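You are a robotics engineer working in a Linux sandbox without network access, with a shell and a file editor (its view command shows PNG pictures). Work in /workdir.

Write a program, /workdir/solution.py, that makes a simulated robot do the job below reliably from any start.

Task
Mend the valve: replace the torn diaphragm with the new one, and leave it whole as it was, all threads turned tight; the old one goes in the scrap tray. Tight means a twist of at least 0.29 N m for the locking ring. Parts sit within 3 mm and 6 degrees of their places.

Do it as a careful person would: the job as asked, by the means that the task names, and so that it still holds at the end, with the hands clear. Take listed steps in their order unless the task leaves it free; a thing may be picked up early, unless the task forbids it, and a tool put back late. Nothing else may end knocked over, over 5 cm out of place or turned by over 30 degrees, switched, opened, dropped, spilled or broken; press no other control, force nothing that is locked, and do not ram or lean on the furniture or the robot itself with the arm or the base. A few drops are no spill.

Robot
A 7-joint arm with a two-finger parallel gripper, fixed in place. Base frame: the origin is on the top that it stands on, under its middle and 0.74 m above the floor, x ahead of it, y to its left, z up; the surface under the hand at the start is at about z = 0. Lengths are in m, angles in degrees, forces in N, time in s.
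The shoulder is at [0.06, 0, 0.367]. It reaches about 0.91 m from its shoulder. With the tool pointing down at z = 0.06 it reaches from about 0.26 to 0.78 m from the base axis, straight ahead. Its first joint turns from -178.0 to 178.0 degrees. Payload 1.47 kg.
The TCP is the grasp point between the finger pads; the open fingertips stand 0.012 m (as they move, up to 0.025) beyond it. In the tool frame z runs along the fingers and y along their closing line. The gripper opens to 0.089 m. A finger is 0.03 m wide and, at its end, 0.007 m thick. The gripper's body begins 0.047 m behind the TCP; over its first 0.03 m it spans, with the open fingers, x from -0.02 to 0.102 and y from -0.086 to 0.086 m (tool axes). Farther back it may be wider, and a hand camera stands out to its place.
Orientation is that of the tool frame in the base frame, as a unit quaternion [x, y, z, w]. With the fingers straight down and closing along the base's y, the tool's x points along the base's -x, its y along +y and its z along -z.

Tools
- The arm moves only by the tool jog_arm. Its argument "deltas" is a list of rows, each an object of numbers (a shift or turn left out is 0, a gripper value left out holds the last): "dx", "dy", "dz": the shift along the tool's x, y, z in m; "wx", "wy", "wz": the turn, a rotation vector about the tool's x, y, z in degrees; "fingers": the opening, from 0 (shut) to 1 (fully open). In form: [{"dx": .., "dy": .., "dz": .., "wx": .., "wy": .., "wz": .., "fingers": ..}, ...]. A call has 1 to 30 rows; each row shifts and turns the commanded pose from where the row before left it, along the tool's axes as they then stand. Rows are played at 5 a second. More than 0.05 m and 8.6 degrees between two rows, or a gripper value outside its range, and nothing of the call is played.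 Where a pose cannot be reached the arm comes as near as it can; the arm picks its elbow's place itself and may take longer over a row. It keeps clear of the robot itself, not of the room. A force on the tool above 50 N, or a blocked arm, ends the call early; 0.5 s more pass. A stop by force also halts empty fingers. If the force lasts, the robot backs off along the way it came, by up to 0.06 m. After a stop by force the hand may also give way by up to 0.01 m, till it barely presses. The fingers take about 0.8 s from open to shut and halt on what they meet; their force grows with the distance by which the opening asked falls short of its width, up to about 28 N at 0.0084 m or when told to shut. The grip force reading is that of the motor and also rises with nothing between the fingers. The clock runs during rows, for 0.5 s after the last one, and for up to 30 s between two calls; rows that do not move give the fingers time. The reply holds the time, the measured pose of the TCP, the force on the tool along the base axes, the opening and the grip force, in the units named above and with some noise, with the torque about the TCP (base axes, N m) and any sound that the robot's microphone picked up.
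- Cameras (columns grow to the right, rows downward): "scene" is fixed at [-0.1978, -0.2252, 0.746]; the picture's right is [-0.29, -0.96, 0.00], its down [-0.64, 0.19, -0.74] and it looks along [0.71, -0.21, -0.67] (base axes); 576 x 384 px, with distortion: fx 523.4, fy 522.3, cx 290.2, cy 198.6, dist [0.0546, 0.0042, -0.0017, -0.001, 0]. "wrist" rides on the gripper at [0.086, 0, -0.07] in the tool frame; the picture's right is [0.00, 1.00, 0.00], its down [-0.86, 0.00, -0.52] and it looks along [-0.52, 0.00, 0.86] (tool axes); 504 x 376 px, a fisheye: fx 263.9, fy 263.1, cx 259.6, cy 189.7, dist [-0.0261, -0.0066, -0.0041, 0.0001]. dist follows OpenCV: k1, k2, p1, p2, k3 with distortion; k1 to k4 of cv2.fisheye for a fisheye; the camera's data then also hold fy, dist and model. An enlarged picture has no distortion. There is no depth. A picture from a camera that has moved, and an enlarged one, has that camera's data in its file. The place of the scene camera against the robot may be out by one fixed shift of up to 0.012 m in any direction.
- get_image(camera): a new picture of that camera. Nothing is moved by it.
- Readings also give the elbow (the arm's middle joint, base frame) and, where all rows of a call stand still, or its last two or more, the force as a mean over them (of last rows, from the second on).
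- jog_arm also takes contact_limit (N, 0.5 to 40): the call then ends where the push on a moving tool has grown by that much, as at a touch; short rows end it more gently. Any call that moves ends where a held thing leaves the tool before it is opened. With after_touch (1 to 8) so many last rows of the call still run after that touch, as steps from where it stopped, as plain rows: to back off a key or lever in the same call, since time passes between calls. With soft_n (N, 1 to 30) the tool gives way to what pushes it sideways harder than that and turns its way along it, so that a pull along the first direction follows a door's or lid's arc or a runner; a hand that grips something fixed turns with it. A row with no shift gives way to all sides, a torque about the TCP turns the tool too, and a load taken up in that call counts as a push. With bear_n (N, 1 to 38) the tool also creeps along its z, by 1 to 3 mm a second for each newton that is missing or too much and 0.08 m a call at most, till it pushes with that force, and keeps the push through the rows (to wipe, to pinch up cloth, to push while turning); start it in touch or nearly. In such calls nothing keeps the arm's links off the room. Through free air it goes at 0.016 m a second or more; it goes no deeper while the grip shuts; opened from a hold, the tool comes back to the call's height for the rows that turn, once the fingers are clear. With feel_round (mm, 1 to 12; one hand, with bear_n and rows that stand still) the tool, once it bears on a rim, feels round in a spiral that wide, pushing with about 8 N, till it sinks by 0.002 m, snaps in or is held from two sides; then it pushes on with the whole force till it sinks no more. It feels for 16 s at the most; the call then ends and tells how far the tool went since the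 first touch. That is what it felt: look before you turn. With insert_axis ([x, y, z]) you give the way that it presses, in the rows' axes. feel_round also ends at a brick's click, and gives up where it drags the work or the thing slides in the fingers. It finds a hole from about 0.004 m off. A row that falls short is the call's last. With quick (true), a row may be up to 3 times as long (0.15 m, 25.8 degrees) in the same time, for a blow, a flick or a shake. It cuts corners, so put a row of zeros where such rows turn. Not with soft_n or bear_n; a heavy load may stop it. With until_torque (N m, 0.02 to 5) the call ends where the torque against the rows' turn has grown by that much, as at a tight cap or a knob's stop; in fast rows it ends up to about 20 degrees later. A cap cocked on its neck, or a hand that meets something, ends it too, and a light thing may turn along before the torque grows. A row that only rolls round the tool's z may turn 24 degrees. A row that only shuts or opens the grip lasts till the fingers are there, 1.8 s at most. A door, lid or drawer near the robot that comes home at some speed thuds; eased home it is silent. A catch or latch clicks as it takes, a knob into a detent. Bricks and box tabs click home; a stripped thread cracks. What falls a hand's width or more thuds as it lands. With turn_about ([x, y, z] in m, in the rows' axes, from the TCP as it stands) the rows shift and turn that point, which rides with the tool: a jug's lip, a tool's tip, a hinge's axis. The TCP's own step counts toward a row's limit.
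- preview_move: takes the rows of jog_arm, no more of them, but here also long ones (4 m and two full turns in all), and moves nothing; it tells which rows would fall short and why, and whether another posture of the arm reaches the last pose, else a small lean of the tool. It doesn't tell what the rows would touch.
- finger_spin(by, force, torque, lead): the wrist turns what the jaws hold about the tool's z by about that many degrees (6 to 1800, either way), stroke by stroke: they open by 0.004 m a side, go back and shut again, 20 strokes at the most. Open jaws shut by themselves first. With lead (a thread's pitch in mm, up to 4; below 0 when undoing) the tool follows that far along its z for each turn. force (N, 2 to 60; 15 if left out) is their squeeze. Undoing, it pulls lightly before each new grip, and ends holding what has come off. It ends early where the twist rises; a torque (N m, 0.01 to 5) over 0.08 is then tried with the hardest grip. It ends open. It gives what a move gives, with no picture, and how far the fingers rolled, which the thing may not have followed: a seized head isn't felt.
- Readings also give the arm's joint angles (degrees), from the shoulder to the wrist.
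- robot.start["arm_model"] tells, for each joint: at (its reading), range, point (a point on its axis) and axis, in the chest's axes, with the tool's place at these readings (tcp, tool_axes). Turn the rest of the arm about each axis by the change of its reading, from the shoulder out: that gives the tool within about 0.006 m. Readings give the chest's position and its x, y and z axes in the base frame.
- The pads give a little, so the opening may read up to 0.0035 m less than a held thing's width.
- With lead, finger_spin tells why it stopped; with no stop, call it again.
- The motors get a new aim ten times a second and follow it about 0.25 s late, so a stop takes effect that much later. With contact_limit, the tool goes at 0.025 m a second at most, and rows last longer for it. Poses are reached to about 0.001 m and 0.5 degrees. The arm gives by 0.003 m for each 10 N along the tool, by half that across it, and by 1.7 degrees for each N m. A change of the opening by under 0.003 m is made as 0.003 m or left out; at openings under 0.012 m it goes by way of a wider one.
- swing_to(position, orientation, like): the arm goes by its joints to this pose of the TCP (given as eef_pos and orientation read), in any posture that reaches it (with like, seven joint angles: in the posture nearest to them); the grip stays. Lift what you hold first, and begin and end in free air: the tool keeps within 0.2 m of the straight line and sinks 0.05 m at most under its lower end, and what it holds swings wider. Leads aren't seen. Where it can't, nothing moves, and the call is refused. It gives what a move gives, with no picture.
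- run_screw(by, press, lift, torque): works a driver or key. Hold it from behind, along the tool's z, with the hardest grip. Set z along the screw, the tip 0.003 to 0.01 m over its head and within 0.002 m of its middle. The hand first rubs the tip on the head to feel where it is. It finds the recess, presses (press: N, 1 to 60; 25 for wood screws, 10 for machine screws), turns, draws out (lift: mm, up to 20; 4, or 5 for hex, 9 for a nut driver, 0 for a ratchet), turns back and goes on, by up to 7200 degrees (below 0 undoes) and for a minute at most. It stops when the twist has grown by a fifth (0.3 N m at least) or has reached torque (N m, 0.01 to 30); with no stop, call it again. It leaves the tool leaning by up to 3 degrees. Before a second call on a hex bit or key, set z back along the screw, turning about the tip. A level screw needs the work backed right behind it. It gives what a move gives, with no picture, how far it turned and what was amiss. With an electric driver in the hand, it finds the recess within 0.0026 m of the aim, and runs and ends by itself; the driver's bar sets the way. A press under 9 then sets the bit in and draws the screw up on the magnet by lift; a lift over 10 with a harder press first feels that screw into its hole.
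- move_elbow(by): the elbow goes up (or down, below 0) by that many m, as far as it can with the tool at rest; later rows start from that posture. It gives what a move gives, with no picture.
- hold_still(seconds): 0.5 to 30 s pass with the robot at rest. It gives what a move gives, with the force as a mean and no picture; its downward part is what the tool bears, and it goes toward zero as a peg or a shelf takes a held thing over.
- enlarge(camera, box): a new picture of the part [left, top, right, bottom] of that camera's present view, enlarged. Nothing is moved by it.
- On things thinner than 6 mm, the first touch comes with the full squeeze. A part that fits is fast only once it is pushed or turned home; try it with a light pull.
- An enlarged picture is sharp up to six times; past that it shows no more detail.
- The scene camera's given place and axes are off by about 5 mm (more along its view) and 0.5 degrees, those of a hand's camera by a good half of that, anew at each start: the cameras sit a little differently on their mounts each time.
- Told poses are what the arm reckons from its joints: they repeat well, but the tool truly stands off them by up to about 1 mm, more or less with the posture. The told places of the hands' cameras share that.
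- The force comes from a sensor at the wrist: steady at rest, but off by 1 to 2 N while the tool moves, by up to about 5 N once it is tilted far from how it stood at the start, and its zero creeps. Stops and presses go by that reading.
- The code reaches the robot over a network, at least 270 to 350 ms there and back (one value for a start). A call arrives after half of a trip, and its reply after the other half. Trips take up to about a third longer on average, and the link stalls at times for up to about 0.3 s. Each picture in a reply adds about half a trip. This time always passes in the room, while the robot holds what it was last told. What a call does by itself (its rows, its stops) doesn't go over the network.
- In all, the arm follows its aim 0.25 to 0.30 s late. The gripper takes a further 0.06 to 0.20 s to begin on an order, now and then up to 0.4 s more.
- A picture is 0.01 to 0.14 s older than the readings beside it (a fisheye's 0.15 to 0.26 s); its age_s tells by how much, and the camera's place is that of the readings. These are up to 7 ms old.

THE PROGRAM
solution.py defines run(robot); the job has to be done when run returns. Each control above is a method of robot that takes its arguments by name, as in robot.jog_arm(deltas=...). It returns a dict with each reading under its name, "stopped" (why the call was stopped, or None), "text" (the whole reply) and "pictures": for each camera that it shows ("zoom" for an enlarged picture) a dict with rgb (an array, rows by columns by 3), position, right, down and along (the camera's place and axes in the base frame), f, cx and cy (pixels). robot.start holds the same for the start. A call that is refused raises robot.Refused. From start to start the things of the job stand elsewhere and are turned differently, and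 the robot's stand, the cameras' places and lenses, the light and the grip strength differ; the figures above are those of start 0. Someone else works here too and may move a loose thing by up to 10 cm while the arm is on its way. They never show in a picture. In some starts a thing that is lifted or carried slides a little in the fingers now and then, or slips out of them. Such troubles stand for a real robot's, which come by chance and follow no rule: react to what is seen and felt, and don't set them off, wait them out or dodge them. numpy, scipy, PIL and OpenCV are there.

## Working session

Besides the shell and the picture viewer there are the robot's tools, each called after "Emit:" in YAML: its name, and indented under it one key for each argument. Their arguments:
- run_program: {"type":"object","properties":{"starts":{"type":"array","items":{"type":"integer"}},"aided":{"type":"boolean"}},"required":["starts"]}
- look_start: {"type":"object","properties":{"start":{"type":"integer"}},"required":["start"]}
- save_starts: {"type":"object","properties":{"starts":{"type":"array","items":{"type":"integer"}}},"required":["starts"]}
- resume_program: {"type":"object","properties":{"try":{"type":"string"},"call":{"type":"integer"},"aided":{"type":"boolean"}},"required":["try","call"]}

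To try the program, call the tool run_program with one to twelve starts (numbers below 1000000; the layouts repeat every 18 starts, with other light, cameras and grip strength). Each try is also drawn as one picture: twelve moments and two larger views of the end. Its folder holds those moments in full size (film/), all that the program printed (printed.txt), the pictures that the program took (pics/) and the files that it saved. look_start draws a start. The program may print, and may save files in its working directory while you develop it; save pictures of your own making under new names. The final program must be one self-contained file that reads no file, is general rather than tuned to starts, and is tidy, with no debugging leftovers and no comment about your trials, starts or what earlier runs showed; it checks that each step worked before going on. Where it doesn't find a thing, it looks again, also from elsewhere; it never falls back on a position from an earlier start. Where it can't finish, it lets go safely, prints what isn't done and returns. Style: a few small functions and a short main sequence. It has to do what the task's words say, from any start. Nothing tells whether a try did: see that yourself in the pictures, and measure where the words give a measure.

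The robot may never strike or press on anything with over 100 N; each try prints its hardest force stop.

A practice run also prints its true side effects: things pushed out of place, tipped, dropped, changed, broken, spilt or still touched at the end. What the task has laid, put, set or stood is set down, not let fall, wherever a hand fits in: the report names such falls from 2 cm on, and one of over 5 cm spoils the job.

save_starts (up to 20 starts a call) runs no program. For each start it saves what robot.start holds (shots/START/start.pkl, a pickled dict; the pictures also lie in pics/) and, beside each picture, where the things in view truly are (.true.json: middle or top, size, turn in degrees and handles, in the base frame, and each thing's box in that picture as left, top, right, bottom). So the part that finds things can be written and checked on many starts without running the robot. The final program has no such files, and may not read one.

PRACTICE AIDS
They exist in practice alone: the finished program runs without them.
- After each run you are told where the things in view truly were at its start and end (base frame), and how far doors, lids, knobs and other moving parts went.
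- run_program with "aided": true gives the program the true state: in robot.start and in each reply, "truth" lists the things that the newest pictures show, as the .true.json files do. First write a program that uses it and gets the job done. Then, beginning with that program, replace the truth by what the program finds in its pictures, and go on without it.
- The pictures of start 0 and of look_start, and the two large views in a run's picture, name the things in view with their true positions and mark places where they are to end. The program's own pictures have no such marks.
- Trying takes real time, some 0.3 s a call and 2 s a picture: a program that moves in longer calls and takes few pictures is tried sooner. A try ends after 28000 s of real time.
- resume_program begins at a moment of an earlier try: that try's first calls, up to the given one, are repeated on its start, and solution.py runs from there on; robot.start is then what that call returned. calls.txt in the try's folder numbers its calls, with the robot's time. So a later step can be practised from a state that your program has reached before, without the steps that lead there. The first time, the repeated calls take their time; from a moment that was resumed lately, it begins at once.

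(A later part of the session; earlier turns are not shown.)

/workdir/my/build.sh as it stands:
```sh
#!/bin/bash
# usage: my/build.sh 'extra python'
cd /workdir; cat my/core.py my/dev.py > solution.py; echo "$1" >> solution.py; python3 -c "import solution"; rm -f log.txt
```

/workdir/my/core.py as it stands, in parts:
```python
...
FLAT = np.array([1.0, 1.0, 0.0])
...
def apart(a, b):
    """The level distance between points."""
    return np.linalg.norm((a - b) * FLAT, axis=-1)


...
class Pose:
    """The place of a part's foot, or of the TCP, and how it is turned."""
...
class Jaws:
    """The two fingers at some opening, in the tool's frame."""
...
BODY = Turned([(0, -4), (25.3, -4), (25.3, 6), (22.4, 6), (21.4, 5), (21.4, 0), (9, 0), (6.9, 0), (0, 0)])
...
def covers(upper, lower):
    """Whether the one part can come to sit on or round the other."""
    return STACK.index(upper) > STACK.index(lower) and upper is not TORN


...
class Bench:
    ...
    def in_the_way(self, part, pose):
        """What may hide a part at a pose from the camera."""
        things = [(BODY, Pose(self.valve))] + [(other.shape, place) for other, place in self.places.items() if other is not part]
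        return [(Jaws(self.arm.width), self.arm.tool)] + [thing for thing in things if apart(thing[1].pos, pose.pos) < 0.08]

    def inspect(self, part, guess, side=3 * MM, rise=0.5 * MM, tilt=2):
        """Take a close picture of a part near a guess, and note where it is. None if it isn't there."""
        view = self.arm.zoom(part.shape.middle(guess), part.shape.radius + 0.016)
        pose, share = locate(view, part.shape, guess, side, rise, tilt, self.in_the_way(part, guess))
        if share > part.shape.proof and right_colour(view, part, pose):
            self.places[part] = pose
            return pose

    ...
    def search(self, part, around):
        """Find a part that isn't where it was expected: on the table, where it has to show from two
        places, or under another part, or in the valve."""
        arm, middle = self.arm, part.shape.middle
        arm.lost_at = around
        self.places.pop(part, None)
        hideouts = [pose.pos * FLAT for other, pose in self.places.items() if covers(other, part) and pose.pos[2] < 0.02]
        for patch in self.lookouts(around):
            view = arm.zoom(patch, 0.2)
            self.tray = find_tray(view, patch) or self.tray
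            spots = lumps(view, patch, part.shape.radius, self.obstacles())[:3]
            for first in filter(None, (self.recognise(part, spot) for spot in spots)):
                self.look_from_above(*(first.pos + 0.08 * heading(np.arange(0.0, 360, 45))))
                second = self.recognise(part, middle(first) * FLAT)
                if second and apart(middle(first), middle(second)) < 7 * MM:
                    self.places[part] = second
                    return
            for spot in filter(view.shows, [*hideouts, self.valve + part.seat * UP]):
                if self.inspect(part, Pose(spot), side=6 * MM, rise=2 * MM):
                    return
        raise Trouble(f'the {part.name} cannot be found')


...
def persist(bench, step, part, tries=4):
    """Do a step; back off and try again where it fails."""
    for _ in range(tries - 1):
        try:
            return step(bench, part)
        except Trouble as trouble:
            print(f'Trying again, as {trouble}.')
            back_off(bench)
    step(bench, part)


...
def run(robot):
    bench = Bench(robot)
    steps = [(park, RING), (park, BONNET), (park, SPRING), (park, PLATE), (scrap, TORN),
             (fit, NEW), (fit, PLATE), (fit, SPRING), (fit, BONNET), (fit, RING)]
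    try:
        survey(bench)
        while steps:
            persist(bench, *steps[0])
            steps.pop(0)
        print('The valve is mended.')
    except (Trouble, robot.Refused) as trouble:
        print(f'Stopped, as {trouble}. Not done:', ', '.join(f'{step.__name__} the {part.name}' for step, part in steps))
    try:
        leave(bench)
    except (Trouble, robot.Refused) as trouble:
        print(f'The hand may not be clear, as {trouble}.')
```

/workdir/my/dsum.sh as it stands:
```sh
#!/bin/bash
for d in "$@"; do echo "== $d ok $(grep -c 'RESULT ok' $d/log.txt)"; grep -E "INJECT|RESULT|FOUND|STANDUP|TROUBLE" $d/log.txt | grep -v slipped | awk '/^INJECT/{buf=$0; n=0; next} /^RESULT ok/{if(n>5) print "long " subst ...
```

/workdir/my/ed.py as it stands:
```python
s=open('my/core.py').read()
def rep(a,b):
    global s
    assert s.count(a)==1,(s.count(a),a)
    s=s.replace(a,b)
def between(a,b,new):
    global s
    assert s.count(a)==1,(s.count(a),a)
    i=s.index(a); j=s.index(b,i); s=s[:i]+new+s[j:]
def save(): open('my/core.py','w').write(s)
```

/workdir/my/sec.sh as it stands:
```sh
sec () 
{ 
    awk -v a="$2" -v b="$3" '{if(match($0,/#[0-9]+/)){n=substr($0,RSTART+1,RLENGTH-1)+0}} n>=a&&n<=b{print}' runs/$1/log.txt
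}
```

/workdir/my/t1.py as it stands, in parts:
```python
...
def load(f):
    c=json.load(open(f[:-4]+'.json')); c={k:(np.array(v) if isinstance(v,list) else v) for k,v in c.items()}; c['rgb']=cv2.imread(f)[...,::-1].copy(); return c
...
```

```bash
cd /workdir; cat > /tmp/e.py <<'EOF'
exec(open('my/ed.py').read())
between("        things = [(BODY, Pose(self.valve))] + [(other.shape","    def inspect(self",
'''        things = [(BODY, Pose(self.valve))]
        things += [(other.shape, place) for other, place in self.places.items() if other is not part]
        near = [(shape, place) for shape, place in things if apart(place.pos, pose.pos) < 0.08]
        return [(Jaws(self.arm.width), self.arm.tool), *near]

''')
rep("        hideouts = [pose.pos * FLAT for other, pose in self.places.items() if covers(other, part) and pose.pos[2] < 0.02]\n",
"        hideouts = [pose.pos * FLAT for other, pose in self.places.items()\n                    if covers(other, part) and pose.pos[2] < 0.02]\n")
rep("""        print(f'Stopped, as {trouble}. Not done:', ', '.join(f'{step.__name__} the {part.name}' for step, part in steps))
""","""        left = ', '.join(f'{step.__name__} the {part.name}' for step, part in steps)
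        print(f'Stopped, as {trouble}. Not done: {left}.')
""")
rep("""        except Trouble as trouble:
            print(f'Trying again""","""        except (Trouble, bench.arm.robot.Refused) as trouble:
            print(f'Trying again""")
save()
EOF
python3 /tmp/e.py; my/build.sh "$(cat my/drops.py)"
```

```text
(no output)
```

Emit:
run_program:
  starts: [168,169,170,171,172,173]
  aided: true

```text
start 168: the program ran to its end; ended at 2326 s after 1365 calls; force stops 0; side effects: none; picture: runs/034_start168/film.png
truly, at the start (base frame, m): new diaphragm middle [0.442, -0.396, 0.011], turned 119.0 degrees; valve bonnet middle [0.445, -0.233, 0.093], turned -45.0 degrees; locking ring middle [0.445, -0.233, 0.074], turned -45.0 degrees; valve scrap top [0.601, -0.361, 0.004], turned 143.0 degrees
truly, at the end (base frame, m): 
Trying again, as the arm was stopped: stopped in row 7: the held thing left the tool; the commanded pose is now the measured one.

start 169: the program ran to its end; ended at 2736 s after 1466 calls; force stops 0; side effects: valve plate is still touched; picture: runs/034_start169/film.png
truly, at the start (base frame, m): new diaphragm middle [0.52, -0.428, 0.011], turned -96.0 degrees; valve bonnet middle [0.41, -0.198, 0.093], turned -45.0 degrees; locking ring middle [0.41, -0.198, 0.074], turned -45.0 degrees; valve scrap top [0.622, -0.34, 0.004], turned -45.0 degrees; leaflet middle [0.477, 0.023, 0.133], turned -35.0 degrees
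truly, at the end (base frame, m): new diaphragm middle [0.425, -0.558, 0.011], turned -74.0 degrees; support plate middle [0.452, -0.421, 0.127], turned 150.0 degrees; valve spring middle [0.305, -0.497, 0.007], turned -43.0 degrees; valve bonnet middle [0.244, -0.288, 0.021], turned 55.0 degrees; locking ring middle [0.334, -0.409, 0.012], turned 163.0 degrees; torn diaphragm middle [0.624, -0.338, 0.015], turned -45.0 degrees; valve scrap top [0.623, -0.34, 0.004], turned -45.0 degrees; scrap tray middle [0.623, -0.34, 0.012], turned -45.0 degrees; leaflet middle [0.477, 0.023, 0.133], turned -35.0 degrees
Trying again, as the arm does not reach there.
Trying again, as the arm does not reach there.
Trying again, as the arm does not reach there.
Trying again, as the arm does not reach there.

start 170: the program ran to its end; ended at 4211 s after 2206 calls; force stops 1, the hardest at 50 N; side effects: none; picture: runs/034_start170/film.png
truly, at the start (base frame, m): new diaphragm middle [0.533, -0.365, 0.011], turned 47.0 degrees; valve bonnet middle [0.41, -0.198, 0.093], turned -45.0 degrees; locking ring middle [0.41, -0.198, 0.074], turned -45.0 degrees; valve scrap top [0.361, -0.303, 0.004], turned -58.0 degrees; scrap tray middle [0.361, -0.303, 0.012], turned -58.0 degrees
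truly, at the end (base frame, m): new diaphragm middle [0.439, -0.543, 0.011], turned -143.0 degrees; support plate middle [0.486, -0.469, 0.007], turned -92.0 degrees; valve spring middle [0.229, -0.258, 0.007], turned 22.0 degrees; valve bonnet middle [0.284, -0.112, 0.019], turned 163.0 degrees; locking ring middle [0.359, -0.293, 0.023], turned 126.0 degrees; torn diaphragm middle [0.394, -0.305, 0.023], turned -38.0 degrees; valve scrap top [0.393, -0.305, 0.012], turned -48.0 degrees; scrap tray middle [0.392, -0.306, 0.019], turned -48.0 degrees; leaflet middle [0.588, -0.07, 0.133], turned -49.0 degrees
Trying again, as the fingers missed the toppled support plate.
Trying again, as the fingers missed the toppled support plate.
Trying again, as the new diaphragm cannot be found.
Trying again, as the support plate cannot be found.
Trying again, as the arm was stopped: stopped in row 1: the force on the tool passed its limit at 50 N (the readings are from after the stop); the commanded pose is now the measured one.
Trying again, as the fingers missed the toppled valve bonnet.
Trying again, as the arm does not reach there.
Trying again, as the fingers cannot get round the locking ring.
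Trying again, as the support plate cannot be found.
Trying again, as the support plate cannot be found.

start 171: the program ran to its end; ended at 2047 s after 1195 calls; force stops 0; side effects: none; picture: runs/034_start171/film.png
truly, at the start (base frame, m): new diaphragm middle [0.354, -0.369, 0.011], turned -10.0 degrees; valve bonnet middle [0.41, -0.198, 0.093], turned -45.0 degrees; locking ring middle [0.41, -0.198, 0.074], turned -45.0 degrees; valve scrap top [0.622, -0.34, 0.004], turned -45.0 degrees; leaflet middle [0.468, 0.032, 0.133], turned -56.0 degrees
truly, at the end (base frame, m):

start 172: the program ran to its end; ended at 2686 s after 1699 calls; force stops 0; side effects: none; picture: runs/034_start172/film.png
truly, at the start (base frame, m): new diaphragm middle [0.415, -0.479, 0.011], turned 57.0 degrees; valve bonnet middle [0.339, -0.269, 0.093], turned -45.0 degrees; locking ring middle [0.339, -0.269, 0.074], turned -45.0 degrees; valve scrap top [0.551, -0.41, 0.004], turned -45.0 degrees
truly, at the end (base frame, m): new diaphragm middle [0.325, -0.614, 0.011], turned -107.0 degrees; support plate middle [0.099, -0.33, 0.007], turned 20.0 degrees; valve spring middle [0.399, -0.555, 0.007], turned 61.0 degrees; valve bonnet middle [0.189, -0.36, 0.021], turned -89.0 degrees; locking ring middle [0.292, -0.51, 0.012], turned 67.0 degrees; torn diaphragm middle [0.554, -0.411, 0.015], turned -45.0 degrees; valve scrap top [0.552, -0.41, 0.004], turned -45.0 degrees
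Trying again, as the new diaphragm cannot be found.

start 173: the program ran to its end; ended at 2280 s after 1207 calls; force stops 0; side effects: none; picture: runs/034_start173/film.png
truly, at the start (base frame, m): new diaphragm middle [0.499, -0.44, 0.011], turned -176.0 degrees; valve bonnet middle [0.481, -0.269, 0.093], turned -45.0 degrees; locking ring middle [0.481, -0.269, 0.074], turned -45.0 degrees; valve scrap top [0.693, -0.41, 0.004], turned -45.0 degrees; leaflet middle [0.614, -0.038, 0.133], turned -58.0 degrees
truly, at the end (base frame, m): new diaphragm middle [0.286, -0.374, 0.011], turned -176.0 degrees; support plate middle [0.436, -0.494, 0.007], turned 54.0 degrees; valve spring middle [0.165, -0.315, 0.007], turned -85.0 degrees; valve bonnet middle [0.376, -0.42, 0.021], turned -77.0 degrees; locking ring middle [0.241, -0.253, 0.012], turned 63.0 degrees; torn diaphragm middle [0.67, -0.402, 0.015], turned -47.0 degrees; valve scrap top [0.693, -0.41, 0.004], turned -45.0 degrees; scrap tray middle [0.693, -0.41, 0.012], turned -45.0 degrees
```

```bash
cd /workdir; my/dsum.sh runs/034_*
```

```text
== runs/034_start168 ok 12
long support plate dist 0.032 call 936 | FOUND 949 tilt 168 err [0.1 -1.2 0.6] true [0.412, -0.274, 0.008] 171 | STANDUP 949 | FOUND 977 tilt 135 err [0.8 -1.2 0.8] true [0.375, -0.472, 0.011] 135 | STANDUP 977 | TROUBLE 985 the arm was stopped: stopped in row 7: the held thing left the tool; the commanded pose is now the measured one | FOUND 1000 tilt 134 err [0.6 -1.4 0.8] true [0.472, -0.526, 0.011] 134
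== runs/034_start169 ok 10
long support plate dist 0.103 call 619 | FOUND 630 tilt 177 err [0.2 -0.5 0.6] true [0.404, -0.328, 0.007] 180 | STANDUP 630 | FOUND 658 tilt 176 err [0.5 -0.6 0.7] true [0.398, -0.518, 0.007] 180 | STANDUP 658 | FOUND 690 tilt 179 err [0.7 -0.0 0.6] true [0.304, -0.506, 0.007] 180 | STANDUP 690
FAIL INJECT valve spring dist 0.204 call 1333 | FOUND 1344 tilt 90 err [-1.2 -1.9 -0.4] true [0.446, -0.461, 0.012] 90 | FOUND 1380 tilt 91 err [-0.3 0.3 -0.7] true [0.446, -0.461, 0.012] 90 | STANDUP 1380 | TROUBLE 1396 the arm does not reach there | NOTFOUND 1396  true [0.305, -0.497, 0.007] 180 | TROUBLE 1397 the arm does not reach there
     RESULT FAIL valve spring 1398 the arm does not reach there [0.305, -0.497, 0.007] 180 valve [ 0.41  -0.198  0.066]
FAIL INJECT support plate dist 0.052 call 1425 | FOUND 1448 tilt 0 err [0.1 -0.2 0.2] true [0.358, -0.274, 0.007] 0 | TROUBLE 1463 the arm does not reach there | TROUBLE 1465 the arm does not reach there | TROUBLE 1466 the arm does not reach there
     RESULT FAIL support plate 1466 the arm does not reach there [0.452, -0.421, 0.127] 0 valve [ 0.41  -0.198  0.066]
== runs/034_start170 ok 10
long support plate dist 0.073 call 320 | FOUND 339 tilt 135 err [1.5 2.7 -3.2] true [0.366, -0.346, 0.011] 0 | STANDUP 339 | TROUBLE 347 the fingers missed the toppled support plate | FOUND 359 tilt 135 err [1.9 3.1 -3.0] true [0.366, -0.347, 0.011] 0 | STANDUP 359 | TROUBLE 367 the fingers missed the toppled support plate
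long new diaphragm dist 0.069 call 434 | TROUBLE 551 the cannot be found | NOTFOUND 551  true [0.419, -0.387, 0.011] 132 | FOUND 579 tilt 132 err [0.3 1.0 -1.2] true [0.419, -0.387, 0.011] 132 | FOUND 598 tilt 0 err [1.1 1.0 -0.2] true [0.448, -0.498, 0.012] 0 | FOUND 638 tilt 132 err [-0.1 1.3 -1.2] true [0.419, -0.387, 0.011] 132 | STANDUP 638
long support plate dist 0.331 call 799 | FOUND 810 tilt 179 err [5.5 32.5 -100.0] true [0.423, -0.557, 0.11] 0 | STANDUP 810 | FOUND 835 tilt 136 err [0.9 0.5 0.3] true [0.209, -0.454, 0.011] 135 | STANDUP 835 | TROUBLE 1009 the cannot be found | NOTFOUND 1009  true [0.247, -0.507, 0.007] 0
FAIL INJECT valve bonnet dist 0.07 call 1151 | FOUND 1161 tilt 110 err [0.9 0.5 -0.2] true [0.282, -0.115, 0.019] 110 | STANDUP 1161 | TROUBLE 1169 the arm was stopped: stopped in row 1: the force on the tool passed its limit at 50 N (the readings are from after the stop); the commanded pose is now the measured one | FOUND 1181 tilt 110 err [0.7 0.6 0.0] true [0.285, -0.115, 0.019] 110 | STANDUP 1181 | TROUBLE 1189 the fingers missed the toppled valve bonnet
     RESULT FAIL valve bonnet 1212 the fingers missed the toppled valve bonnet [0.284, -0.112, 0.019] 110 valve [ 0.41  -0.197  0.066]
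FAIL INJECT locking ring dist 0.089 call 1233 | FOUND 1268 tilt 72 err [-218.5 197.0 12.5] true [0.332, -0.287, 0.018] 4 | STANDUP 1268 | TROUBLE 1273 the arm does not reach there | FOUND 1285 tilt 4 err [0.9 1.0 -0.4] true [0.332, -0.287, 0.018] 4 | TROUBLE 1338 the fingers cannot get round the locking ring | TROUBLE 1388 the fingers cannot get round the locking ring
     RESULT FAIL locking ring 1388 the fingers cannot get round the locking ring [0.333, -0.286, 0.018] 4 valve [ 0.41  -0.197  0.066]
long support plate dist 0.269 call 1453 | FOUND 1476 tilt 175 err [-0.4 1.4 0.9] true [0.424, -0.49, 0.007] 180 | STANDUP 1476 | FOUND 1500 tilt 135 err [0.6 0.5 0.7] true [0.376, -0.524, 0.011] 134 | STANDUP 1500 | FOUND 1564 tilt 178 err [0.6 0.4 -5.7] true [0.284, -0.408, 0.007] 0 | STANDUP 1564
long support plate dist 0.065 call 1803 | FOUND 1853 tilt 134 err [0.3 1.0 -0.5] true [0.416, -0.325, 0.015] 134 | STANDUP 1853 | FOUND 1934 tilt 177 err [1.0 1.2 -4.7] true [0.291, -0.574, 0.007] 0 | STANDUP 1934 | TROUBLE 2056 the cannot be found | NOTFOUND 2056  true [0.425, -0.473, 0.007] 0
== runs/034_start171 ok 12
== runs/034_start172 ok 12
long new diaphragm dist 0.05 call 410 | FOUND 480 tilt 49 err [-9.5 7.0 11.3] true [0.244, -0.465, 0.011] 131 | TROUBLE 753 the cannot be found | NOTFOUND 753  true [0.244, -0.465, 0.011] 131 | FOUND 769 tilt 131 err [-0.1 -0.8 0.2] true [0.244, -0.465, 0.011] 131 | STANDUP 769 | FOUND 801 tilt 0 err [-0.0 -0.7 0.4] true [0.236, -0.426, 0.011] 0
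long support plate dist 0.038 call 1531 | FOUND 1556 tilt 180 err [-0.4 -1.5 0.4] true [0.132, -0.273, 0.007] 180 | FOUND 1606 tilt 179 err [-0.1 -0.8 0.4] true [0.132, -0.273, 0.007] 180 | STANDUP 1606 | FOUND 1639 tilt 135 err [-0.5 -1.0 0.5] true [0.147, -0.478, 0.011] 135 | STANDUP 1639 | FOUND 1675 tilt 0 err [-0.6 -1.1 -0.2] true [0.299, -0.411, 0.007] 0
== runs/034_start173 ok 12
long locking ring dist 0.093 call 697 | FOUND 708 tilt 180 err [-0.3 0.3 0.5] true [0.408, -0.339, 0.012] 180 | FOUND 746 tilt 180 err [-0.2 0.1 -0.1] true [0.408, -0.339, 0.012] 180 | STANDUP 746 | FOUND 770 tilt 90 err [1.5 0.6 -1.2] true [0.246, -0.457, 0.03] 90 | STANDUP 770 | FOUND 794 tilt 0 err [-0.3 -0.1 0.3] true [0.284, -0.521, 0.012] 0
```

```bash
cd /workdir; . my/sec.sh; sec 034_start169 1378 1399 | grep -v SEE | cut -c1-330; echo; sec 034_start169 1448 1467 | grep -v SEE | cut -c1-330
```

```text
   #1378 t2565.6 3  p[510.7 -405.2 340.0] w28.1 F[-0.1, 0.0, -0.7] M0.01 J[-8, 35, -48, 77, 25, 78, 81]  
   #1379 t2566.9 zoom seconds=0.5 p[511.0 -404.7 339.8] w28.1 F[-0.4, -0.1, -0.5] M0.01 J[-8, 35, -48, 77, 25, 78, 81]  
  RECOG valve spring 1380 [447.7 -461.7 0.0] true -> tilt 91 err [-0.3 0.3 -0.7]
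FOUND valve spring 1380 [452.7 -460.7 11.5] tilt 91 bearing 180 err [-0.3 0.3 -0.7] true [0.446, -0.461, 0.012] 90
STANDUP valve spring 1380
   #1381 t2569.1 1  p[511.0 -404.7 339.8] w36.0 F[-0.6, -0.3, -0.6] M0.01 J[-8, 35, -48, 77, 25, 78, 81]  
   #1382 t2572.6 12  p[446.5 -461.3 340.5] w36.0 F[-0.3, 0.1, -0.4] M0.0 J[-26, 29, -32, 79, 15, 75, -13]  
   #1383 t2579.1 14 contact_limit=5 p[445.2 -460.8 199.8] w36.0 F[-0.3, 0.1, -0.4] M0.01 J[-25, 36, -30, 92, 21, 56, -17]  
   #1384 t2580.8 2 contact_limit=5 p[444.9 -460.9 180.2] w36.0 F[0.0, 0.2, -0.8] M0.01 J[-25, 38, -30, 93, 22, 54, -17]  
   #1385 t2585.0 17  p[445.4 -460.6 180.4] w36.0 F[-0.3, 0.3, -0.5] M0.01 J[-10, 48, -52, 91, 42, 62, 105]  
   #1386 t2592.0 16 contact_limit=5 p[445.3 -460.7 28.4] w36.0 F[-0.2, 0.3, -0.6] M0.01 J[-16, 63, -42, 89, 52, 49, 100]  
   #1387 t2593.4 1  p[445.0 -460.6 28.1] w25.2 F[-0.1, 0.3, -1.1] M0.01 J[-16, 63, -42, 89, 52, 49, 100]  
   #1388 t2595.7 7  p[445.1 -460.7 159.5] w25.2 F[-0.5, 0.2, -0.7] M0.0 J[-10, 50, -52, 92, 44, 60, 104]  
      MOVED valve spring [445.0 -461.0 5.0]->[445.0 -461.0 136.0] tilt 90
   #1389 t2599.9 17  p[445.4 -460.1 159.1] w25.2 F[-0.3, 0.1, -0.7] M0.01 J[-26, 40, -29, 94, 23, 51, -18]  
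   #1390 t2601.8 5  p[305.2 -498.0 159.7] w25.2 F[0.3, 0.0, -0.7] M0.0 J[-33, 33, -33, 106, 24, 47, -21]  
      MOVED valve spring [445.0 -461.0 136.0]->[305.0 -498.0 137.0] tilt 90
   #1391 t2605.3 7  p[304.8 -498.2 79.0] w25.2 F[-0.6, 0.7, -2.7] M0.04 J[-114, 71, 54, 132, 16, -56, -65]  
      MOVED valve spring [305.0 -498.0 137.0]->[311.0 -509.0 62.0] tilt 141
   #1392 t2610.1 22 contact_limit=4 p[305.5 -497.4 28.0] w25.2 F[-2.0, 1.7, -1.2] M0.13 J[-112, 79, 50, 127, 9, -57, -66] STOP 
      MOVED valve spring [311.0 -509.0 62.0]->[312.0 -508.0 10.0] tilt 141
   #1393 t2612.2 1  p[303.6 -497.9 29.0] w35.5 F[-0.8, 0.9, -3.1] M0.05 J[-112, 79, 50, 127, 9, -57, -66]  
      MOVED valve spring [312.0 -508.0 10.0]->[305.0 -497.0 0.0] tilt 180
   #1394 t2614.5 7  p[303.7 -497.2 159.7] w35.5 F[-1.0, 0.7, -2.8] M0.08 J[-117, 55, 63, 138, 27, -50, -63]  
   #1395 t2617.1 7  p[304.7 -497.1 160.5] w35.5 F[0.1, 0.4, -0.8] M0.0 J[-82, 69, 54, 52, 128, -77, -162]  
SEARCH valve spring 1395
   #1396 t2619.3 9  p[303.9 -495.3 289.7] w35.5 F[-1.0, 0.4, -0.6] M0.01 J[-71, 67, 52, 25, 132, -95, -173]  NOTE out of reach, approached as far as the arm can: row 7 (row 7: joint 6, 7 at its end (1 is at the shoulder); short by 0.011 m and 0.0 degrees)
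TROUBLE 1396 the arm does not reach there
NOTFOUND valve spring 1396  true [0.305, -0.497, 0.007] 180
SEARCH valve spring 1396
   #1397 t2620.3 3  p[303.0 -494.3 297.1] w35.5 F[-0.5, 0.0, -0.5] M0.0 J[-71, 66, 51, 26, 133, -95, -173]  NOTE out of reach, approached as far as the arm can: row 1 (row 1: joint 6, 7 at its end (1 is at the shoulder); short by 0.009 m and 0.0 degrees)
TROUBLE 1397 the arm does not reach there
NOTFOUND valve spring 1397  true [0.305, -0.497, 0.007] 180
SEARCH valve spring 1397
   #1398 t2621.4 3  p[302.5 -493.3 304.4] w35.5 F[0.0, 0.4, -1.1] M0.01 J[-72, 65, 50, 26, 134, -95, -173]  NOTE out of reach, approached as far as the arm can: row 1 (row 1: joint 6, 7 at its end (1 is at the shoulder); short by 0.008 m and 0.0 degrees)
TROUBLE 1398 the arm does not reach there
NOTFOUND valve spring 1398  true [0.305, -0.497, 0.007] 180
RESULT FAIL valve spring 1398 the arm does not reach there [0.305, -0.497, 0.007] 180 valve [ 0.41  -0.198  0.066]
   #1399 t2623.1 1  p[302.7 -493.2 304.1] w31.6 F[-0.2, 0.6, -0.9] M0.0 J[-72, 65, 50, 26, 135, -95, -173]  

  RECOG support plate 1448 [358.0 -274.0 0.0] true -> tilt 0 err [0.1 -0.2 0.2]
FOUND support plate 1448 [358.1 -274.2 0.2] tilt 0 bearing 30 err [0.1 -0.2 0.2] true [0.358, -0.274, 0.007] 0
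   #1449 t2700.5 1  p[300.8 -330.0 340.0] w32.0 F[-0.3, 0.1, -1.0] M0.01 J[-82, 19, 37, 93, 167, -70, -84]  
   #1450 t2702.0 3  p[357.2 -274.2 340.0] w32.0 F[-0.6, 0.3, -0.5] M0.01 J[-73, 19, 39, 94, 167, -70, -72]  
   #1451 t2708.4 14 contact_limit=5 p[357.5 -274.6 200.4] w32.0 F[-0.9, 0.3, -0.5] M0.01 J[-69, 28, 35, 107, 159, -51, -66]  
   #1452 t2715.3 15 contact_limit=5 p[358.3 -274.0 52.1] w32.0 F[-0.7, 0.4, -0.6] M0.01 J[-58, 43, 24, 108, 149, -33, -57]  
   #1453 t2716.6 zoom seconds=0.5 p[358.3 -274.0 52.1] w32.0 F[-0.5, 0.3, -0.6] M0.01 J[-58, 43, 24, 108, 149, -33, -57]  
   #1455 t2718.2 1  p[358.3 -274.0 52.1] w32.0 F[-0.6, 0.2, -0.7] M0.01 J[-58, 43, 24, 108, 149, -33, -57]  
   #1456 t2720.2 6 contact_limit=3 p[358.1 -274.0 30.7] w32.0 F[-0.6, 0.2, -0.6] M0.01 J[-57, 46, 22, 107, 148, -31, -55]  
   #1457 t2721.5 zoom seconds=0.5 p[358.0 -273.8 30.4] w32.0 F[-0.9, 0.1, -0.4] M0.01 J[-57, 46, 22, 108, 148, -31, -55]  
   #1459 t2723.1 1  p[358.0 -273.8 30.4] w32.0 F[-0.6, 0.3, -0.5] M0.01 J[-57, 46, 22, 108, 148, -31, -55]  
   #1460 t2724.6 1  p[358.0 -273.8 30.4] w17.2 F[-0.4, 0.4, -0.6] M0.01 J[-57, 46, 22, 108, 148, -31, -55]  
   #1461 t2725.9 1  p[358.1 -273.4 38.5] w17.2 F[0.4, 0.0, -0.7] M0.0 J[-57, 45, 23, 108, 148, -32, -56]  
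   #1462 t2728.4 8  p[358.3 -273.6 117.3] w17.2 F[-0.5, -0.3, -1.2] M0.0 J[-62, 35, 28, 109, 154, -40, -61]  
   #1463 t2730.8 9  p[451.0 -421.5 117.4] w17.2 F[-0.3, -0.2, -0.8] M0.01 J[-52, 79, 33, 27, 146, -77, -80]  NOTE out of reach, approached as far as the arm can: row 7 (row 7: the arm is stretched; short by 0.028 m and 0.0 degrees)
TROUBLE 1463 the arm does not reach there
   #1464 t2732.5 4  p[451.8 -420.8 150.6] w17.2 F[-1.1, 0.4, -0.8] M0.01 J[-52, 78, 34, 24, 146, -81, -80]  
   #1465 t2733.9 4  p[451.7 -420.7 150.6] w17.2 F[-0.7, 0.3, -0.8] M0.01 J[-52, 78, 34, 24, 146, -81, -80]  NOTE out of reach, approached as far as the arm can: row 1 (row 1: the arm is stretched; short by 0.023 m and 0.0 degrees)
TROUBLE 1465 the arm does not reach there
   #1466 t2735.4 4  p[451.7 -420.7 150.6] w17.2 F[-0.6, 0.3, -0.8] M0.01 J[-52, 78, 34, 24, 146, -81, -80]  NOTE out of reach, approached as far as the arm can: row 1 (row 1: the arm is stretched; short by 0.023 m and 0.0 degrees)
TROUBLE 1466 the arm does not reach there
RESULT FAIL support plate 1466 the arm does not reach there [0.452, -0.421, 0.127] 0 valve [ 0.41  -0.198  0.066]
END 1466
```

```bash
cd /workdir; python3 - <<'EOF'
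import pickle
s=pickle.load(open('shots/0/start.pkl','rb')) if __import__('os').path.exists('shots/0/start.pkl') else None
print(s['arm_model'])
EOF
cat my/jsum.py; ls runs/034_start170/pics | wc -l; . my/sec.sh; sec 034_start170 320 347 | cut -c1-220
```

```text
{'at': [-71.31, 5.93, -2.82, 100.15, 0.31, 73.96, 105.84], 'range': [[-175.0, 175.0], [-116.0, 118.0], [-175.0, 175.0], [-3.0, 181.0], [-175.0, 175.0], [-95.0, 178.0], [-175.0, 175.0]], 'point': [[0.06, 0.0, 0.0], [0.06, 0.0, 0.0], [0.0697, -0.0287, 0.2915], [0.084, -0.0789, 0.286], [0.1799, -0.4161, 0.2657], [0.1799, -0.4161, 0.2657], [0.2006, -0.4892, 0.1687]], 'axis': [[0.0, 0.0, 1.0], [0.9473, 0.3205, 0.0], [0.0331, -0.0979, 0.9946], [0.9618, 0.2738, -0.0051], [0.2617, -0.9246, -0.2768], [0.9622, 0.2724, 0.0001], [0.0, 0.0005, -1.0]], 'slides': [False, False, False, False, False, False, False], 'tcp': [0.2006, -0.4891, 0.0189], 'tool_axes': [[-1.0, 0.0006, 0.0], [0.0006, 1.0, 0.0005], [0.0, 0.0005, -1.0]]}
import re,sys,numpy as np
for d in sys.argv[1:]:
    A=[]
    for l in open(d+'/log.txt'):
        m=re.search(r'#(\d+) .*p\[(.*?)\].*J\[(.*?)\]',l)
        if m: p=np.array(m[2].split(),float); A.append([int(m[1]),np.degrees(np.arctan2(p[1],p[0]-60)),*map(float,m[3].split(','))])
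    A=np.array(A); dev=A[:,2]-A[:,1]
    print(d[5:],'j1-bearing',dev[::len(A)//12].round().astype(int),'max',abs(dev).max().round(),'j2 min',A[:,3].min(),'|j5|',abs(A[:,6]).max(),'j7',A[:,8].min(),A[:,8].max())
1134
   #320 t554.7 11  p[409.1 -541.0 132.6] w18.2 F[-0.4, 0.3, -0.8] M0.02 J[-61, 46, 5, 81, -5, 51, 84]  
INJECT support plate dist 0.073 call 320
   #321 t558.6 12  p[409.2 -270.2 132.2] w0.0 F[-0.3, -0.3, -0.3] M0.03 J[-47, 15, 9, 135, -5, 29, 105]  
TROUBLE 321 the support plate slipped out of the fingers
   #322 t560.0 1  p[409.2 -270.2 132.2] w15.8 F[-0.3, -0.1, -0.6] M0.03 J[-47, 15, 9, 135, -5, 29, 105]  
   #323 t561.1 1  p[409.1 -269.6 149.8] w15.8 F[-0.3, 0.2, -0.5] M0.04 J[-47, 12, 9, 135, -4, 32, 104]  
STEP park support plate call 323
SEARCH support plate 323
   #324 t564.0 10  p[409.2 -268.5 339.4] w15.8 F[-0.2, 0.0, -0.4] M0.04 J[-46, -6, 8, 121, 0, 64, 100]  
   #325 t565.3 zoom seconds=0.5 p[409.2 -268.5 339.5] w15.8 F[-0.3, -0.1, -0.5] M0.03 J[-46, -6, 8, 121, 0, 64, 100]  
   #327 t567.2 zoom seconds=0.5 p[409.2 -268.5 339.5] w15.8 F[-0.2, 0.0, -0.4] M0.03 J[-46, -6, 8, 121, 0, 64, 100]  
   #329 t569.0 zoom seconds=0.5 p[409.2 -268.5 339.6] w15.8 F[-0.1, 0.0, -0.4] M0.03 J[-46, -6, 8, 121, 0, 64, 100]  
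   #331 t571.1 zoom seconds=0.5 p[409.2 -268.5 339.6] w15.8 F[0.0, 0.0, -0.4] M0.03 J[-46, -6, 8, 121, 0, 64, 100]  
  SEE #332 support plate lying_pose<recognise share 0.82 at [366.1 -344.7 5.0] tilt 1.5 dguess [-1.1 -0.5 1.6] err [-0.1 1.3 1.0] ttilt 0
  SEE #332 support plate lying_pose<recognise share 0.82 at [366.1 -344.7 5.0] tilt 1.7 dguess [-1.1 -0.5 1.6] err [-0.1 1.3 1.0] ttilt 0
  SEE #332 support plate lying_pose<recognise share 0.51 at [366.2 -344.6 7.0] tilt 13.6 dguess [-1.0 -0.4 0.3] err [-1.3 0.7 2.8] ttilt 0
  SEE #332 support plate lying_pose<recognise share 0.51 at [366.2 -344.6 7.0] tilt 13.4 dguess [-1.0 -0.4 0.3] err [-1.2 0.7 2.8] ttilt 0
  SEE #332 support plate lying_pose<recognise share 0.32 at [368.6 -344.8 9.8] tilt 28.0 dguess [-0.6 -0.6 0.1] err [-0.7 1.0 5.0] ttilt 0
  SEE #332 support plate lying_pose<recognise share 0.31 at [378.9 -364.1 19.2] tilt 82.6 dguess [-0.3 0.1 -0.1] err [16.5 -24.1 9.1] ttilt 0
  SEE #332 support plate lying_pose<recognise share 0.45 at [366.0 -344.9 15.5] tilt 155.5 dguess [0.8 -0.7 -1.1] err [2.9 0.5 -1.8] ttilt 0
  SEE #332 support plate lying_pose<recognise share 0.55 at [365.4 -344.2 12.4] tilt 159.9 dguess [0.2 0.0 -4.3] err [1.2 0.2 -5.2] ttilt 0
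  SEE #332 support plate lying_pose<recognise share 0.91 at [365.7 -344.5 11.4] tilt 172.2 dguess [0.5 -0.3 -4.5] err [0.5 1.0 -6.6] ttilt 0
  SEE #332 support plate lying_pose<recognise share 0.91 at [365.7 -344.5 11.3] tilt 172.2 dguess [0.5 -0.3 -4.5] err [0.5 1.0 -6.6] ttilt 0
  SEE #332 support plate lying_pose<recognise share 0.90 at [365.8 -344.5 10.7] tilt 172.3 dguess [0.6 -0.3 -3.3] err [0.5 0.9 -7.2] ttilt 0
  SEE #332 support plate lying_pose<recognise share 0.83 at [366.1 -344.8 3.9] tilt 0.5 dguess [-1.1 -0.6 3.9] err [0.2 1.2 -0.1] ttilt 0
  RECOG support plate 332 [367.2 -338.2 0.0] true -> tilt 172 err [0.5 0.9 -7.2]
   #333 t577.4 6  p[308.5 -400.1 340.5] w15.8 F[-0.4, -0.1, -0.3] M0.04 J[-54, 0, -3, 115, 0, 64, 80]  
   #334 t578.7 zoom seconds=0.5 p[309.0 -399.4 340.4] w15.8 F[-0.2, 0.0, -0.5] M0.04 J[-54, 0, -3, 115, 0, 64, 81]  
   #336 t580.6 zoom seconds=0.5 p[309.0 -399.4 340.4] w15.8 F[-0.2, 0.0, -0.3] M0.04 J[-54, 0, -3, 115, 0, 64, 81]  
   #338 t582.4 zoom seconds=0.5 p[309.0 -399.4 340.4] w15.8 F[-0.3, 0.0, -0.4] M0.04 J[-54, 0, -3, 115, 0, 64, 81]  
  SEE #339 support plate lying_pose<recognise share 0.66 at [365.9 -344.7 4.4] tilt 0.9 dguess [-0.7 -1.7 1.0] err [-0.2 1.2 0.4] ttilt 0
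  SEE #339 support plate lying_pose<recognise share 0.65 at [365.9 -344.7 4.4] tilt 0.9 dguess [-0.7 -1.7 1.0] err [-0.2 1.2 0.4] ttilt 0
  SEE #339 support plate lying_pose<recognise share 0.31 at [367.2 -344.1 6.5] tilt 23.7 dguess [0.7 0.9 -0.2] err [-1.4 0.7 1.9] ttilt 0
  SEE #339 support plate lying_pose<recognise share 0.32 at [367.2 -344.1 6.5] tilt 23.9 dguess [0.7 1.0 -0.2] err [-1.2 0.4 1.9] ttilt 0
  SEE #339 support plate lying_pose<recognise share 0.35 at [364.2 -346.2 9.0] tilt 27.5 dguess [-2.3 -1.2 -0.8] err [-4.3 -2.2 4.2] ttilt 0
  SEE #339 support plate lying_pose<recognise share 0.47 at [365.6 -345.0 9.8] tilt 45.2 dguess [1.1 0.1 -2.7] err [-4.1 -2.4 3.7] ttilt 0
  SEE #339 support plate lying_pose<recognise share 0.31 at [363.4 -346.5 15.3] tilt 51.8 dguess [-1.1 0.5 -0.6] err [-6.8 -4.0 8.7] ttilt 0
  SEE #339 support plate lying_pose<recognise share 0.35 at [364.0 -346.8 14.4] tilt 51.8 dguess [-0.5 0.3 -1.5] err [-6.1 -4.4 7.7] ttilt 0
  SEE #339 support plate lying_pose<recognise share 0.50 at [336.0 -346.3 18.4] tilt 70.6 dguess [-0.5 0.7 0.1] err [-24.4 3.3 9.7] ttilt 0
  SEE #339 support plate lying_pose<recognise share 0.44 at [361.5 -348.7 16.4] tilt 155.4 dguess [-1.0 -1.6 -0.2] err [-2.1 -1.1 -0.9] ttilt 0
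  SEE #339 support plate lying_pose<recognise share 0.42 at [361.5 -348.6 16.4] tilt 155.7 dguess [-1.0 -1.6 -0.3] err [-2.0 -1.2 -1.0] ttilt 0
  SEE #339 support plate lying_pose<recognise share 0.42 at [364.3 -346.3 16.1] tilt 166.4 dguess [-0.3 0.8 0.3] err [-0.6 0.9 -1.7] ttilt 0
  SEE #339 support plate lying_pose<recognise share 0.39 at [364.3 -346.4 16.4] tilt 164.8 dguess [-0.2 0.7 0.5] err [-0.5 1.1 -1.4] ttilt 0
  SEE #339 support plate lying_pose<recognise share 0.60 at [363.7 -346.7 12.7] tilt 134.6 dguess [1.2 0.4 -3.6] err [1.5 2.7 -3.2] ttilt 0
  SEE #339 support plate lying_pose<recognise share 0.58 at [363.8 -346.6 12.7] tilt 134.6 dguess [1.2 0.4 -3.6] err [1.5 2.7 -3.3] ttilt 0
  SEE #339 support plate lying_pose<recognise share 0.59 at [363.8 -346.6 12.6] tilt 134.6 dguess [1.2 0.4 -3.6] err [1.4 2.7 -3.3] ttilt 0
  SEE #339 support plate lying_pose<recognise share 0.43 at [362.9 -348.3 16.4] tilt 134.1 dguess [0.4 -1.2 0.1] err [1.2 0.4 0.5] ttilt 0
  SEE #339 support plate lying_pose<recognise share 0.60 at [364.6 -345.9 11.5] tilt 179.7 dguess [0.1 1.2 -2.5] err [-1.4 0.1 -6.5] ttilt 0
  SEE #339 support plate lying_pose<recognise share 0.66 at [366.2 -344.4 3.2] tilt 0.8 dguess [-0.3 -1.3 3.2] err [0.2 1.5 -0.8] ttilt 0
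  RECOG support plate 339 [366.5 -345.1 0.0] true -> tilt 135 err [1.5 2.7 -3.2]
FOUND support plate 339 [363.7 -346.7 12.7] tilt 135 bearing 42 err [1.5 2.7 -3.2] true [0.366, -0.346, 0.011] 0
STANDUP support plate 339
   #340 t587.8 1  p[309.0 -399.4 340.4] w50.8 F[-0.3, 0.0, -0.4] M0.03 J[-54, 0, -3, 115, 0, 64, 81]  
   #341 t591.3 12  p[362.4 -346.1 340.1] w50.8 F[-0.5, 0.2, 0.0] M0.04 J[-46, -2, -1, 117, 0, 64, -4]  
   #342 t597.7 14 contact_limit=5 p[362.1 -346.3 199.4] w50.8 F[-0.2, 0.1, -0.2] M0.04 J[-52, 8, 4, 129, -1, 41, -4]  
   #343 t599.4 2 contact_limit=5 p[362.2 -346.7 180.4] w50.8 F[-0.5, 0.1, -0.4] M0.05 J[-52, 11, 3, 130, -1, 38, -4]  
   #344 t602.5 11  p[363.0 -347.1 179.9] w50.8 F[-0.1, 0.2, -0.6] M0.05 J[-52, 12, 8, 128, -24, 42, -67]  
   #345 t609.1 16 contact_limit=5 p[362.8 -347.9 49.3] w50.8 F[-0.6, 1.0, 1.4] M0.07 J[-49, 32, 3, 126, -38, 27, -53] STOP 
   #346 t610.2 1  p[362.0 -347.8 50.8] w50.8 F[-0.4, 0.4, -0.1] M0.07 J[-50, 31, 3, 126, -37, 27, -54]  
   #347 t611.8 1  p[362.1 -347.7 50.8] w0.0 F[-0.4, 0.3, -0.3] M0.07 J[-50, 31, 3, 126, -37, 27, -54]  
TROUBLE 347 the fingers missed the toppled support plate
```

```bash
cd /workdir; . my/sec.sh; sec 034_start170 835 1040 | grep -E "RECOG|FOUND|SEARCH|MOVED|STAND|TROUBLE" | cut -c1-160 | head -90
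```

```text
  RECOG support plate 835 [209.6 -453.4 0.0] true -> tilt 136 err [0.9 0.5 0.3]
FOUND support plate 835 [208.3 -448.9 16.3] tilt 136 bearing -71 err [0.9 0.5 0.3] true [0.209, -0.454, 0.011] 135
STANDUP support plate 835
      MOVED support plate [210.0 -454.0 4.0]->[210.0 -455.0 133.0] tilt 135
      MOVED support plate [210.0 -455.0 133.0]->[214.0 -465.0 134.0] tilt 105
      MOVED support plate [214.0 -465.0 134.0]->[249.0 -503.0 133.0] tilt 105
      MOVED support plate [249.0 -503.0 133.0]->[254.0 -515.0 68.0] tilt 50
      MOVED support plate [254.0 -515.0 68.0]->[254.0 -515.0 14.0] tilt 50
      MOVED support plate [254.0 -515.0 14.0]->[247.0 -507.0 0.0] tilt 0
SEARCH support plate 850
  RECOG support plate 856 [247.0 -499.4 0.0] true -> tilt 179 err [-0.1 0.7 -5.3]
  RECOG support plate 863 [246.9 -506.3 0.0] true none
  RECOG support plate 869 [337.0 -579.4 0.0] false none
  RECOG support plate 875 [241.0 -315.4 0.0] false none
  RECOG support plate 898 [239.9 -794.9 0.0] false none
  RECOG support plate 900 [-94.1 -466.9 0.0] false none
  RECOG support plate 902 [199.9 -758.9 0.0] false none
  RECOG support plate 907 [238.1 -497.3 0.0] true none
  RECOG support plate 909 [184.1 -599.3 0.0] false none
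  RECOG support plate 911 [-157.9 -249.3 0.0] false none
  RECOG support plate 922 [252.8 -513.0 0.0] true none
  RECOG support plate 924 [362.8 -775.0 0.0] false none
  RECOG support plate 926 [324.8 -737.0 0.0] false none
  RECOG support plate 935 [31.2 -97.8 0.0] false none
  RECOG support plate 939 [131.2 -91.8 0.0] false none
  RECOG support plate 943 [243.2 -481.8 0.0] true -> tilt 179 err [-0.8 5.6 -3.4]
  RECOG support plate 946 [246.2 -501.4 0.0] true none
  RECOG support plate 957 [251.9 -503.6 0.0] true -> tilt 0 err [1.6 0.8 0.9]
  RECOG support plate 960 [248.6 -506.2 0.0] true none
  RECOG support plate 962 [359.9 -579.6 0.0] false none
  RECOG support plate 977 [582.2 -220.0 0.0] false none
  RECOG support plate 983 [482.2 -448.0 0.0] false none
  RECOG support plate 989 [514.2 -230.0 0.0] false none
TROUBLE 1009 the support plate cannot be found
NOTFOUND support plate 1009  true [0.247, -0.507, 0.007] 0
SEARCH support plate 1009
  RECOG support plate 1014 [247.0 -499.4 0.0] true -> tilt 179 err [-0.2 0.9 -4.5]
  RECOG support plate 1017 [246.8 -506.1 0.0] true none
  RECOG support plate 1023 [339.0 -577.4 0.0] false none
```

```bash
cd /workdir; ls runs/034_start170/pics | sed -n 1,12p; ls runs/034_start170; sed -n 850,860p runs/034_start170/calls.txt | cut -c1-200
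```

```text
000_scene.json
000_scene.png
000_wrist.json
000_wrist.png
003_wrist.json
003_wrist.png
005_zoom.json
005_zoom.png
008_zoom.json
008_zoom.png
011_zoom.json
011_zoom.png
calls.txt
film
film.png
log.txt
pics
printed.txt
rec.pkl
solution.py
850 1629.8 s jog_arm
851 1632.5 s jog_arm
852 1635.3 s jog_arm
853 1636.7 s hold_still
854 1637.0 s enlarge
855 1638.8 s hold_still
856 1639.1 s enlarge
857 1644.7 s jog_arm
858 1646.0 s hold_still
859 1646.4 s enlarge
860 1647.9 s hold_still
```

```bash
cd /workdir; . my/sec.sh; sec 034_start170 855 863 | grep SEE | cut -c1-170; python3 - <<'EOF'
from PIL import Image
ims=[Image.open(f'/workdir/runs/034_start170/pics/{n}_zoom.png').convert('RGB').resize((400,400)) for n in (856,863,907,922,339,1564)]
o=Image.new('RGB',(1200,800))
for i,m in enumerate(ims): o.paste(m,(i%3*400,i//3*400))
o.save('/tmp/a.png')
EOF
```

```text
  SEE #856 support plate lying_pose<recognise share 0.54 at [247.9 -505.5 1.6] tilt 8.3 dguess [0.9 -0.1 -1.8] err [0.5 0.6 1.6] ttilt 0
  SEE #856 support plate lying_pose<recognise share 0.55 at [248.0 -505.6 2.0] tilt 9.2 dguess [1.0 -0.1 -1.3] err [0.2 0.7 2.0] ttilt 0
  SEE #856 support plate lying_pose<recognise share 0.46 at [247.8 -505.6 3.5] tilt 20.6 dguess [0.8 -0.2 -3.1] err [-1.0 -0.4 3.1] ttilt 0
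  SEE #856 support plate lying_pose<recognise share 0.49 at [247.9 -505.6 3.7] tilt 22.0 dguess [0.8 -0.1 -3.0] err [-1.0 -0.4 3.2] ttilt 0
  SEE #856 support plate lying_pose<recognise share 0.37 at [247.5 -506.1 7.8] tilt 26.3 dguess [0.4 -0.7 -1.9] err [-1.9 -1.1 7.1] ttilt 0
  SEE #856 support plate lying_pose<recognise share 0.34 at [247.5 -506.0 7.1] tilt 26.6 dguess [0.4 -0.6 -2.6] err [-1.7 -1.3 6.4] ttilt 0
  SEE #856 support plate lying_pose<recognise share 0.35 at [245.7 -507.5 14.7] tilt 151.5 dguess [0.6 -0.1 -2.0] err [1.5 1.3 1.5] ttilt 0
  SEE #856 support plate lying_pose<recognise share 0.39 at [245.4 -507.2 14.6] tilt 151.8 dguess [0.4 0.2 -2.0] err [1.0 1.9 1.5] ttilt 0
  SEE #856 support plate lying_pose<recognise share 0.41 at [246.2 -507.6 15.4] tilt 158.2 dguess [1.2 -0.1 -0.4] err [1.1 1.2 1.9] ttilt 0
  SEE #856 support plate lying_pose<recognise share 0.41 at [246.6 -507.1 14.1] tilt 162.3 dguess [-0.5 0.4 -1.8] err [0.2 2.0 0.4] ttilt 0
  SEE #856 support plate lying_pose<recognise share 0.32 at [247.1 -506.1 15.7] tilt 138.3 dguess [0.1 1.3 -0.6] err [4.6 2.3 3.5] ttilt 0
  SEE #856 support plate lying_pose<recognise share 0.34 at [245.7 -505.1 16.1] tilt 134.4 dguess [-1.3 0.4 -0.1] err [1.7 5.9 4.2] ttilt 0
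  SEE #856 support plate lying_pose<recognise share 0.33 at [245.5 -505.4 15.0] tilt 138.4 dguess [0.5 0.0 -1.2] err [1.0 5.5 2.8] ttilt 0
  SEE #856 support plate lying_pose<recognise share 0.58 at [247.0 -506.4 8.7] tilt 179.4 dguess [-0.0 -0.9 -5.3] err [-0.1 0.7 -5.3] ttilt 0
  SEE #856 support plate lying_pose<recognise share 0.62 at [248.0 -505.6 0.6] tilt 0.2 dguess [1.0 -0.2 0.6] err [1.0 1.4 0.6] ttilt 0
  SEE #863 support plate lying_pose<recognise share 0.53 at [247.6 -506.5 3.1] tilt 0.6 dguess [0.7 -0.2 -0.3] err [0.6 0.6 3.1] ttilt 0
  SEE #863 support plate lying_pose<recognise share 0.50 at [247.4 -506.8 3.7] tilt 1.6 dguess [0.5 -0.5 0.3] err [0.3 -0.0 3.7] ttilt 0
  SEE #863 support plate lying_pose<recognise share 0.34 at [247.6 -506.2 5.2] tilt 20.1 dguess [0.7 0.1 -1.4] err [0.0 -1.6 4.8] ttilt 0
  SEE #863 support plate lying_pose<recognise share 0.34 at [247.6 -506.3 5.6] tilt 20.0 dguess [0.6 0.0 -1.0] err [0.0 -1.6 5.2] ttilt 0
  SEE #863 support plate lying_pose<recognise share 0.31 at [247.2 -507.5 10.2] tilt 36.3 dguess [0.2 0.8 0.4] err [-2.4 -3.7 8.8] ttilt 0
  SEE #863 support plate lying_pose<recognise share 0.34 at [247.1 -508.3 11.4] tilt 42.0 dguess [0.1 0.0 -1.1] err [-2.1 -5.4 9.6] ttilt 0
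  SEE #863 support plate lying_pose<recognise share 0.31 at [245.7 -508.4 15.4] tilt 48.2 dguess [0.8 -0.1 -0.5] err [-3.0 -6.3 13.1] ttilt 0
  SEE #863 support plate lying_pose<recognise share 0.39 at [245.4 -510.1 16.2] tilt 141.3 dguess [0.4 0.3 -0.4] err [1.0 0.4 3.7] ttilt 0
  SEE #863 support plate lying_pose<recognise share 0.32 at [246.7 -508.9 14.7] tilt 164.4 dguess [-0.3 -0.6 -1.2] err [-0.1 -0.0 0.9] ttilt 0
  SEE #863 support plate lying_pose<recognise share 0.41 at [246.7 -508.7 14.3] tilt 165.6 dguess [-0.3 -0.4 -1.5] err [0.2 -0.1 0.5] ttilt 0
  SEE #863 support plate lying_pose<recognise share 0.52 at [246.1 -510.0 13.5] tilt 138.5 dguess [1.2 0.3 -2.7] err [1.1 1.2 1.3] ttilt 0
  SEE #863 support plate lying_pose<recognise share 0.51 at [246.1 -510.0 13.6] tilt 138.6 dguess [1.1 0.3 -2.6] err [1.0 1.2 1.4] ttilt 0
  SEE #863 support plate lying_pose<recognise share 0.37 at [244.9 -510.4 16.1] tilt 136.4 dguess [-0.0 -0.1 -0.1] err [0.9 0.3 4.1] ttilt 0
  SEE #863 support plate lying_pose<recognise share 0.35 at [245.1 -510.6 16.0] tilt 137.2 dguess [0.2 -0.2 -0.3] err [-0.9 1.1 3.8] ttilt 0
  SEE #863 support plate lying_pose<recognise share 0.52 at [246.8 -508.2 10.2] tilt 178.4 dguess [-0.1 0.1 -3.8] err [-0.2 -1.0 -3.8] ttilt 0
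  SEE #863 support plate lying_pose<recognise share 0.54 at [247.8 -505.9 1.7] tilt 0.4 dguess [0.9 0.4 1.7] err [0.8 1.1 1.7] ttilt 0Traceback (most recent call last):
  File "<stdin>", line 2, in <module>
    fp = builtins.open(filename, "rb")
FileNotFoundError: [Errno 2] No such file or directory: '/workdir/runs/034_start170/pics/856_zoom.png'
```

View /tmp/a.png

```text
The path /tmp/a.png does not exist. Please provide a valid path.
```

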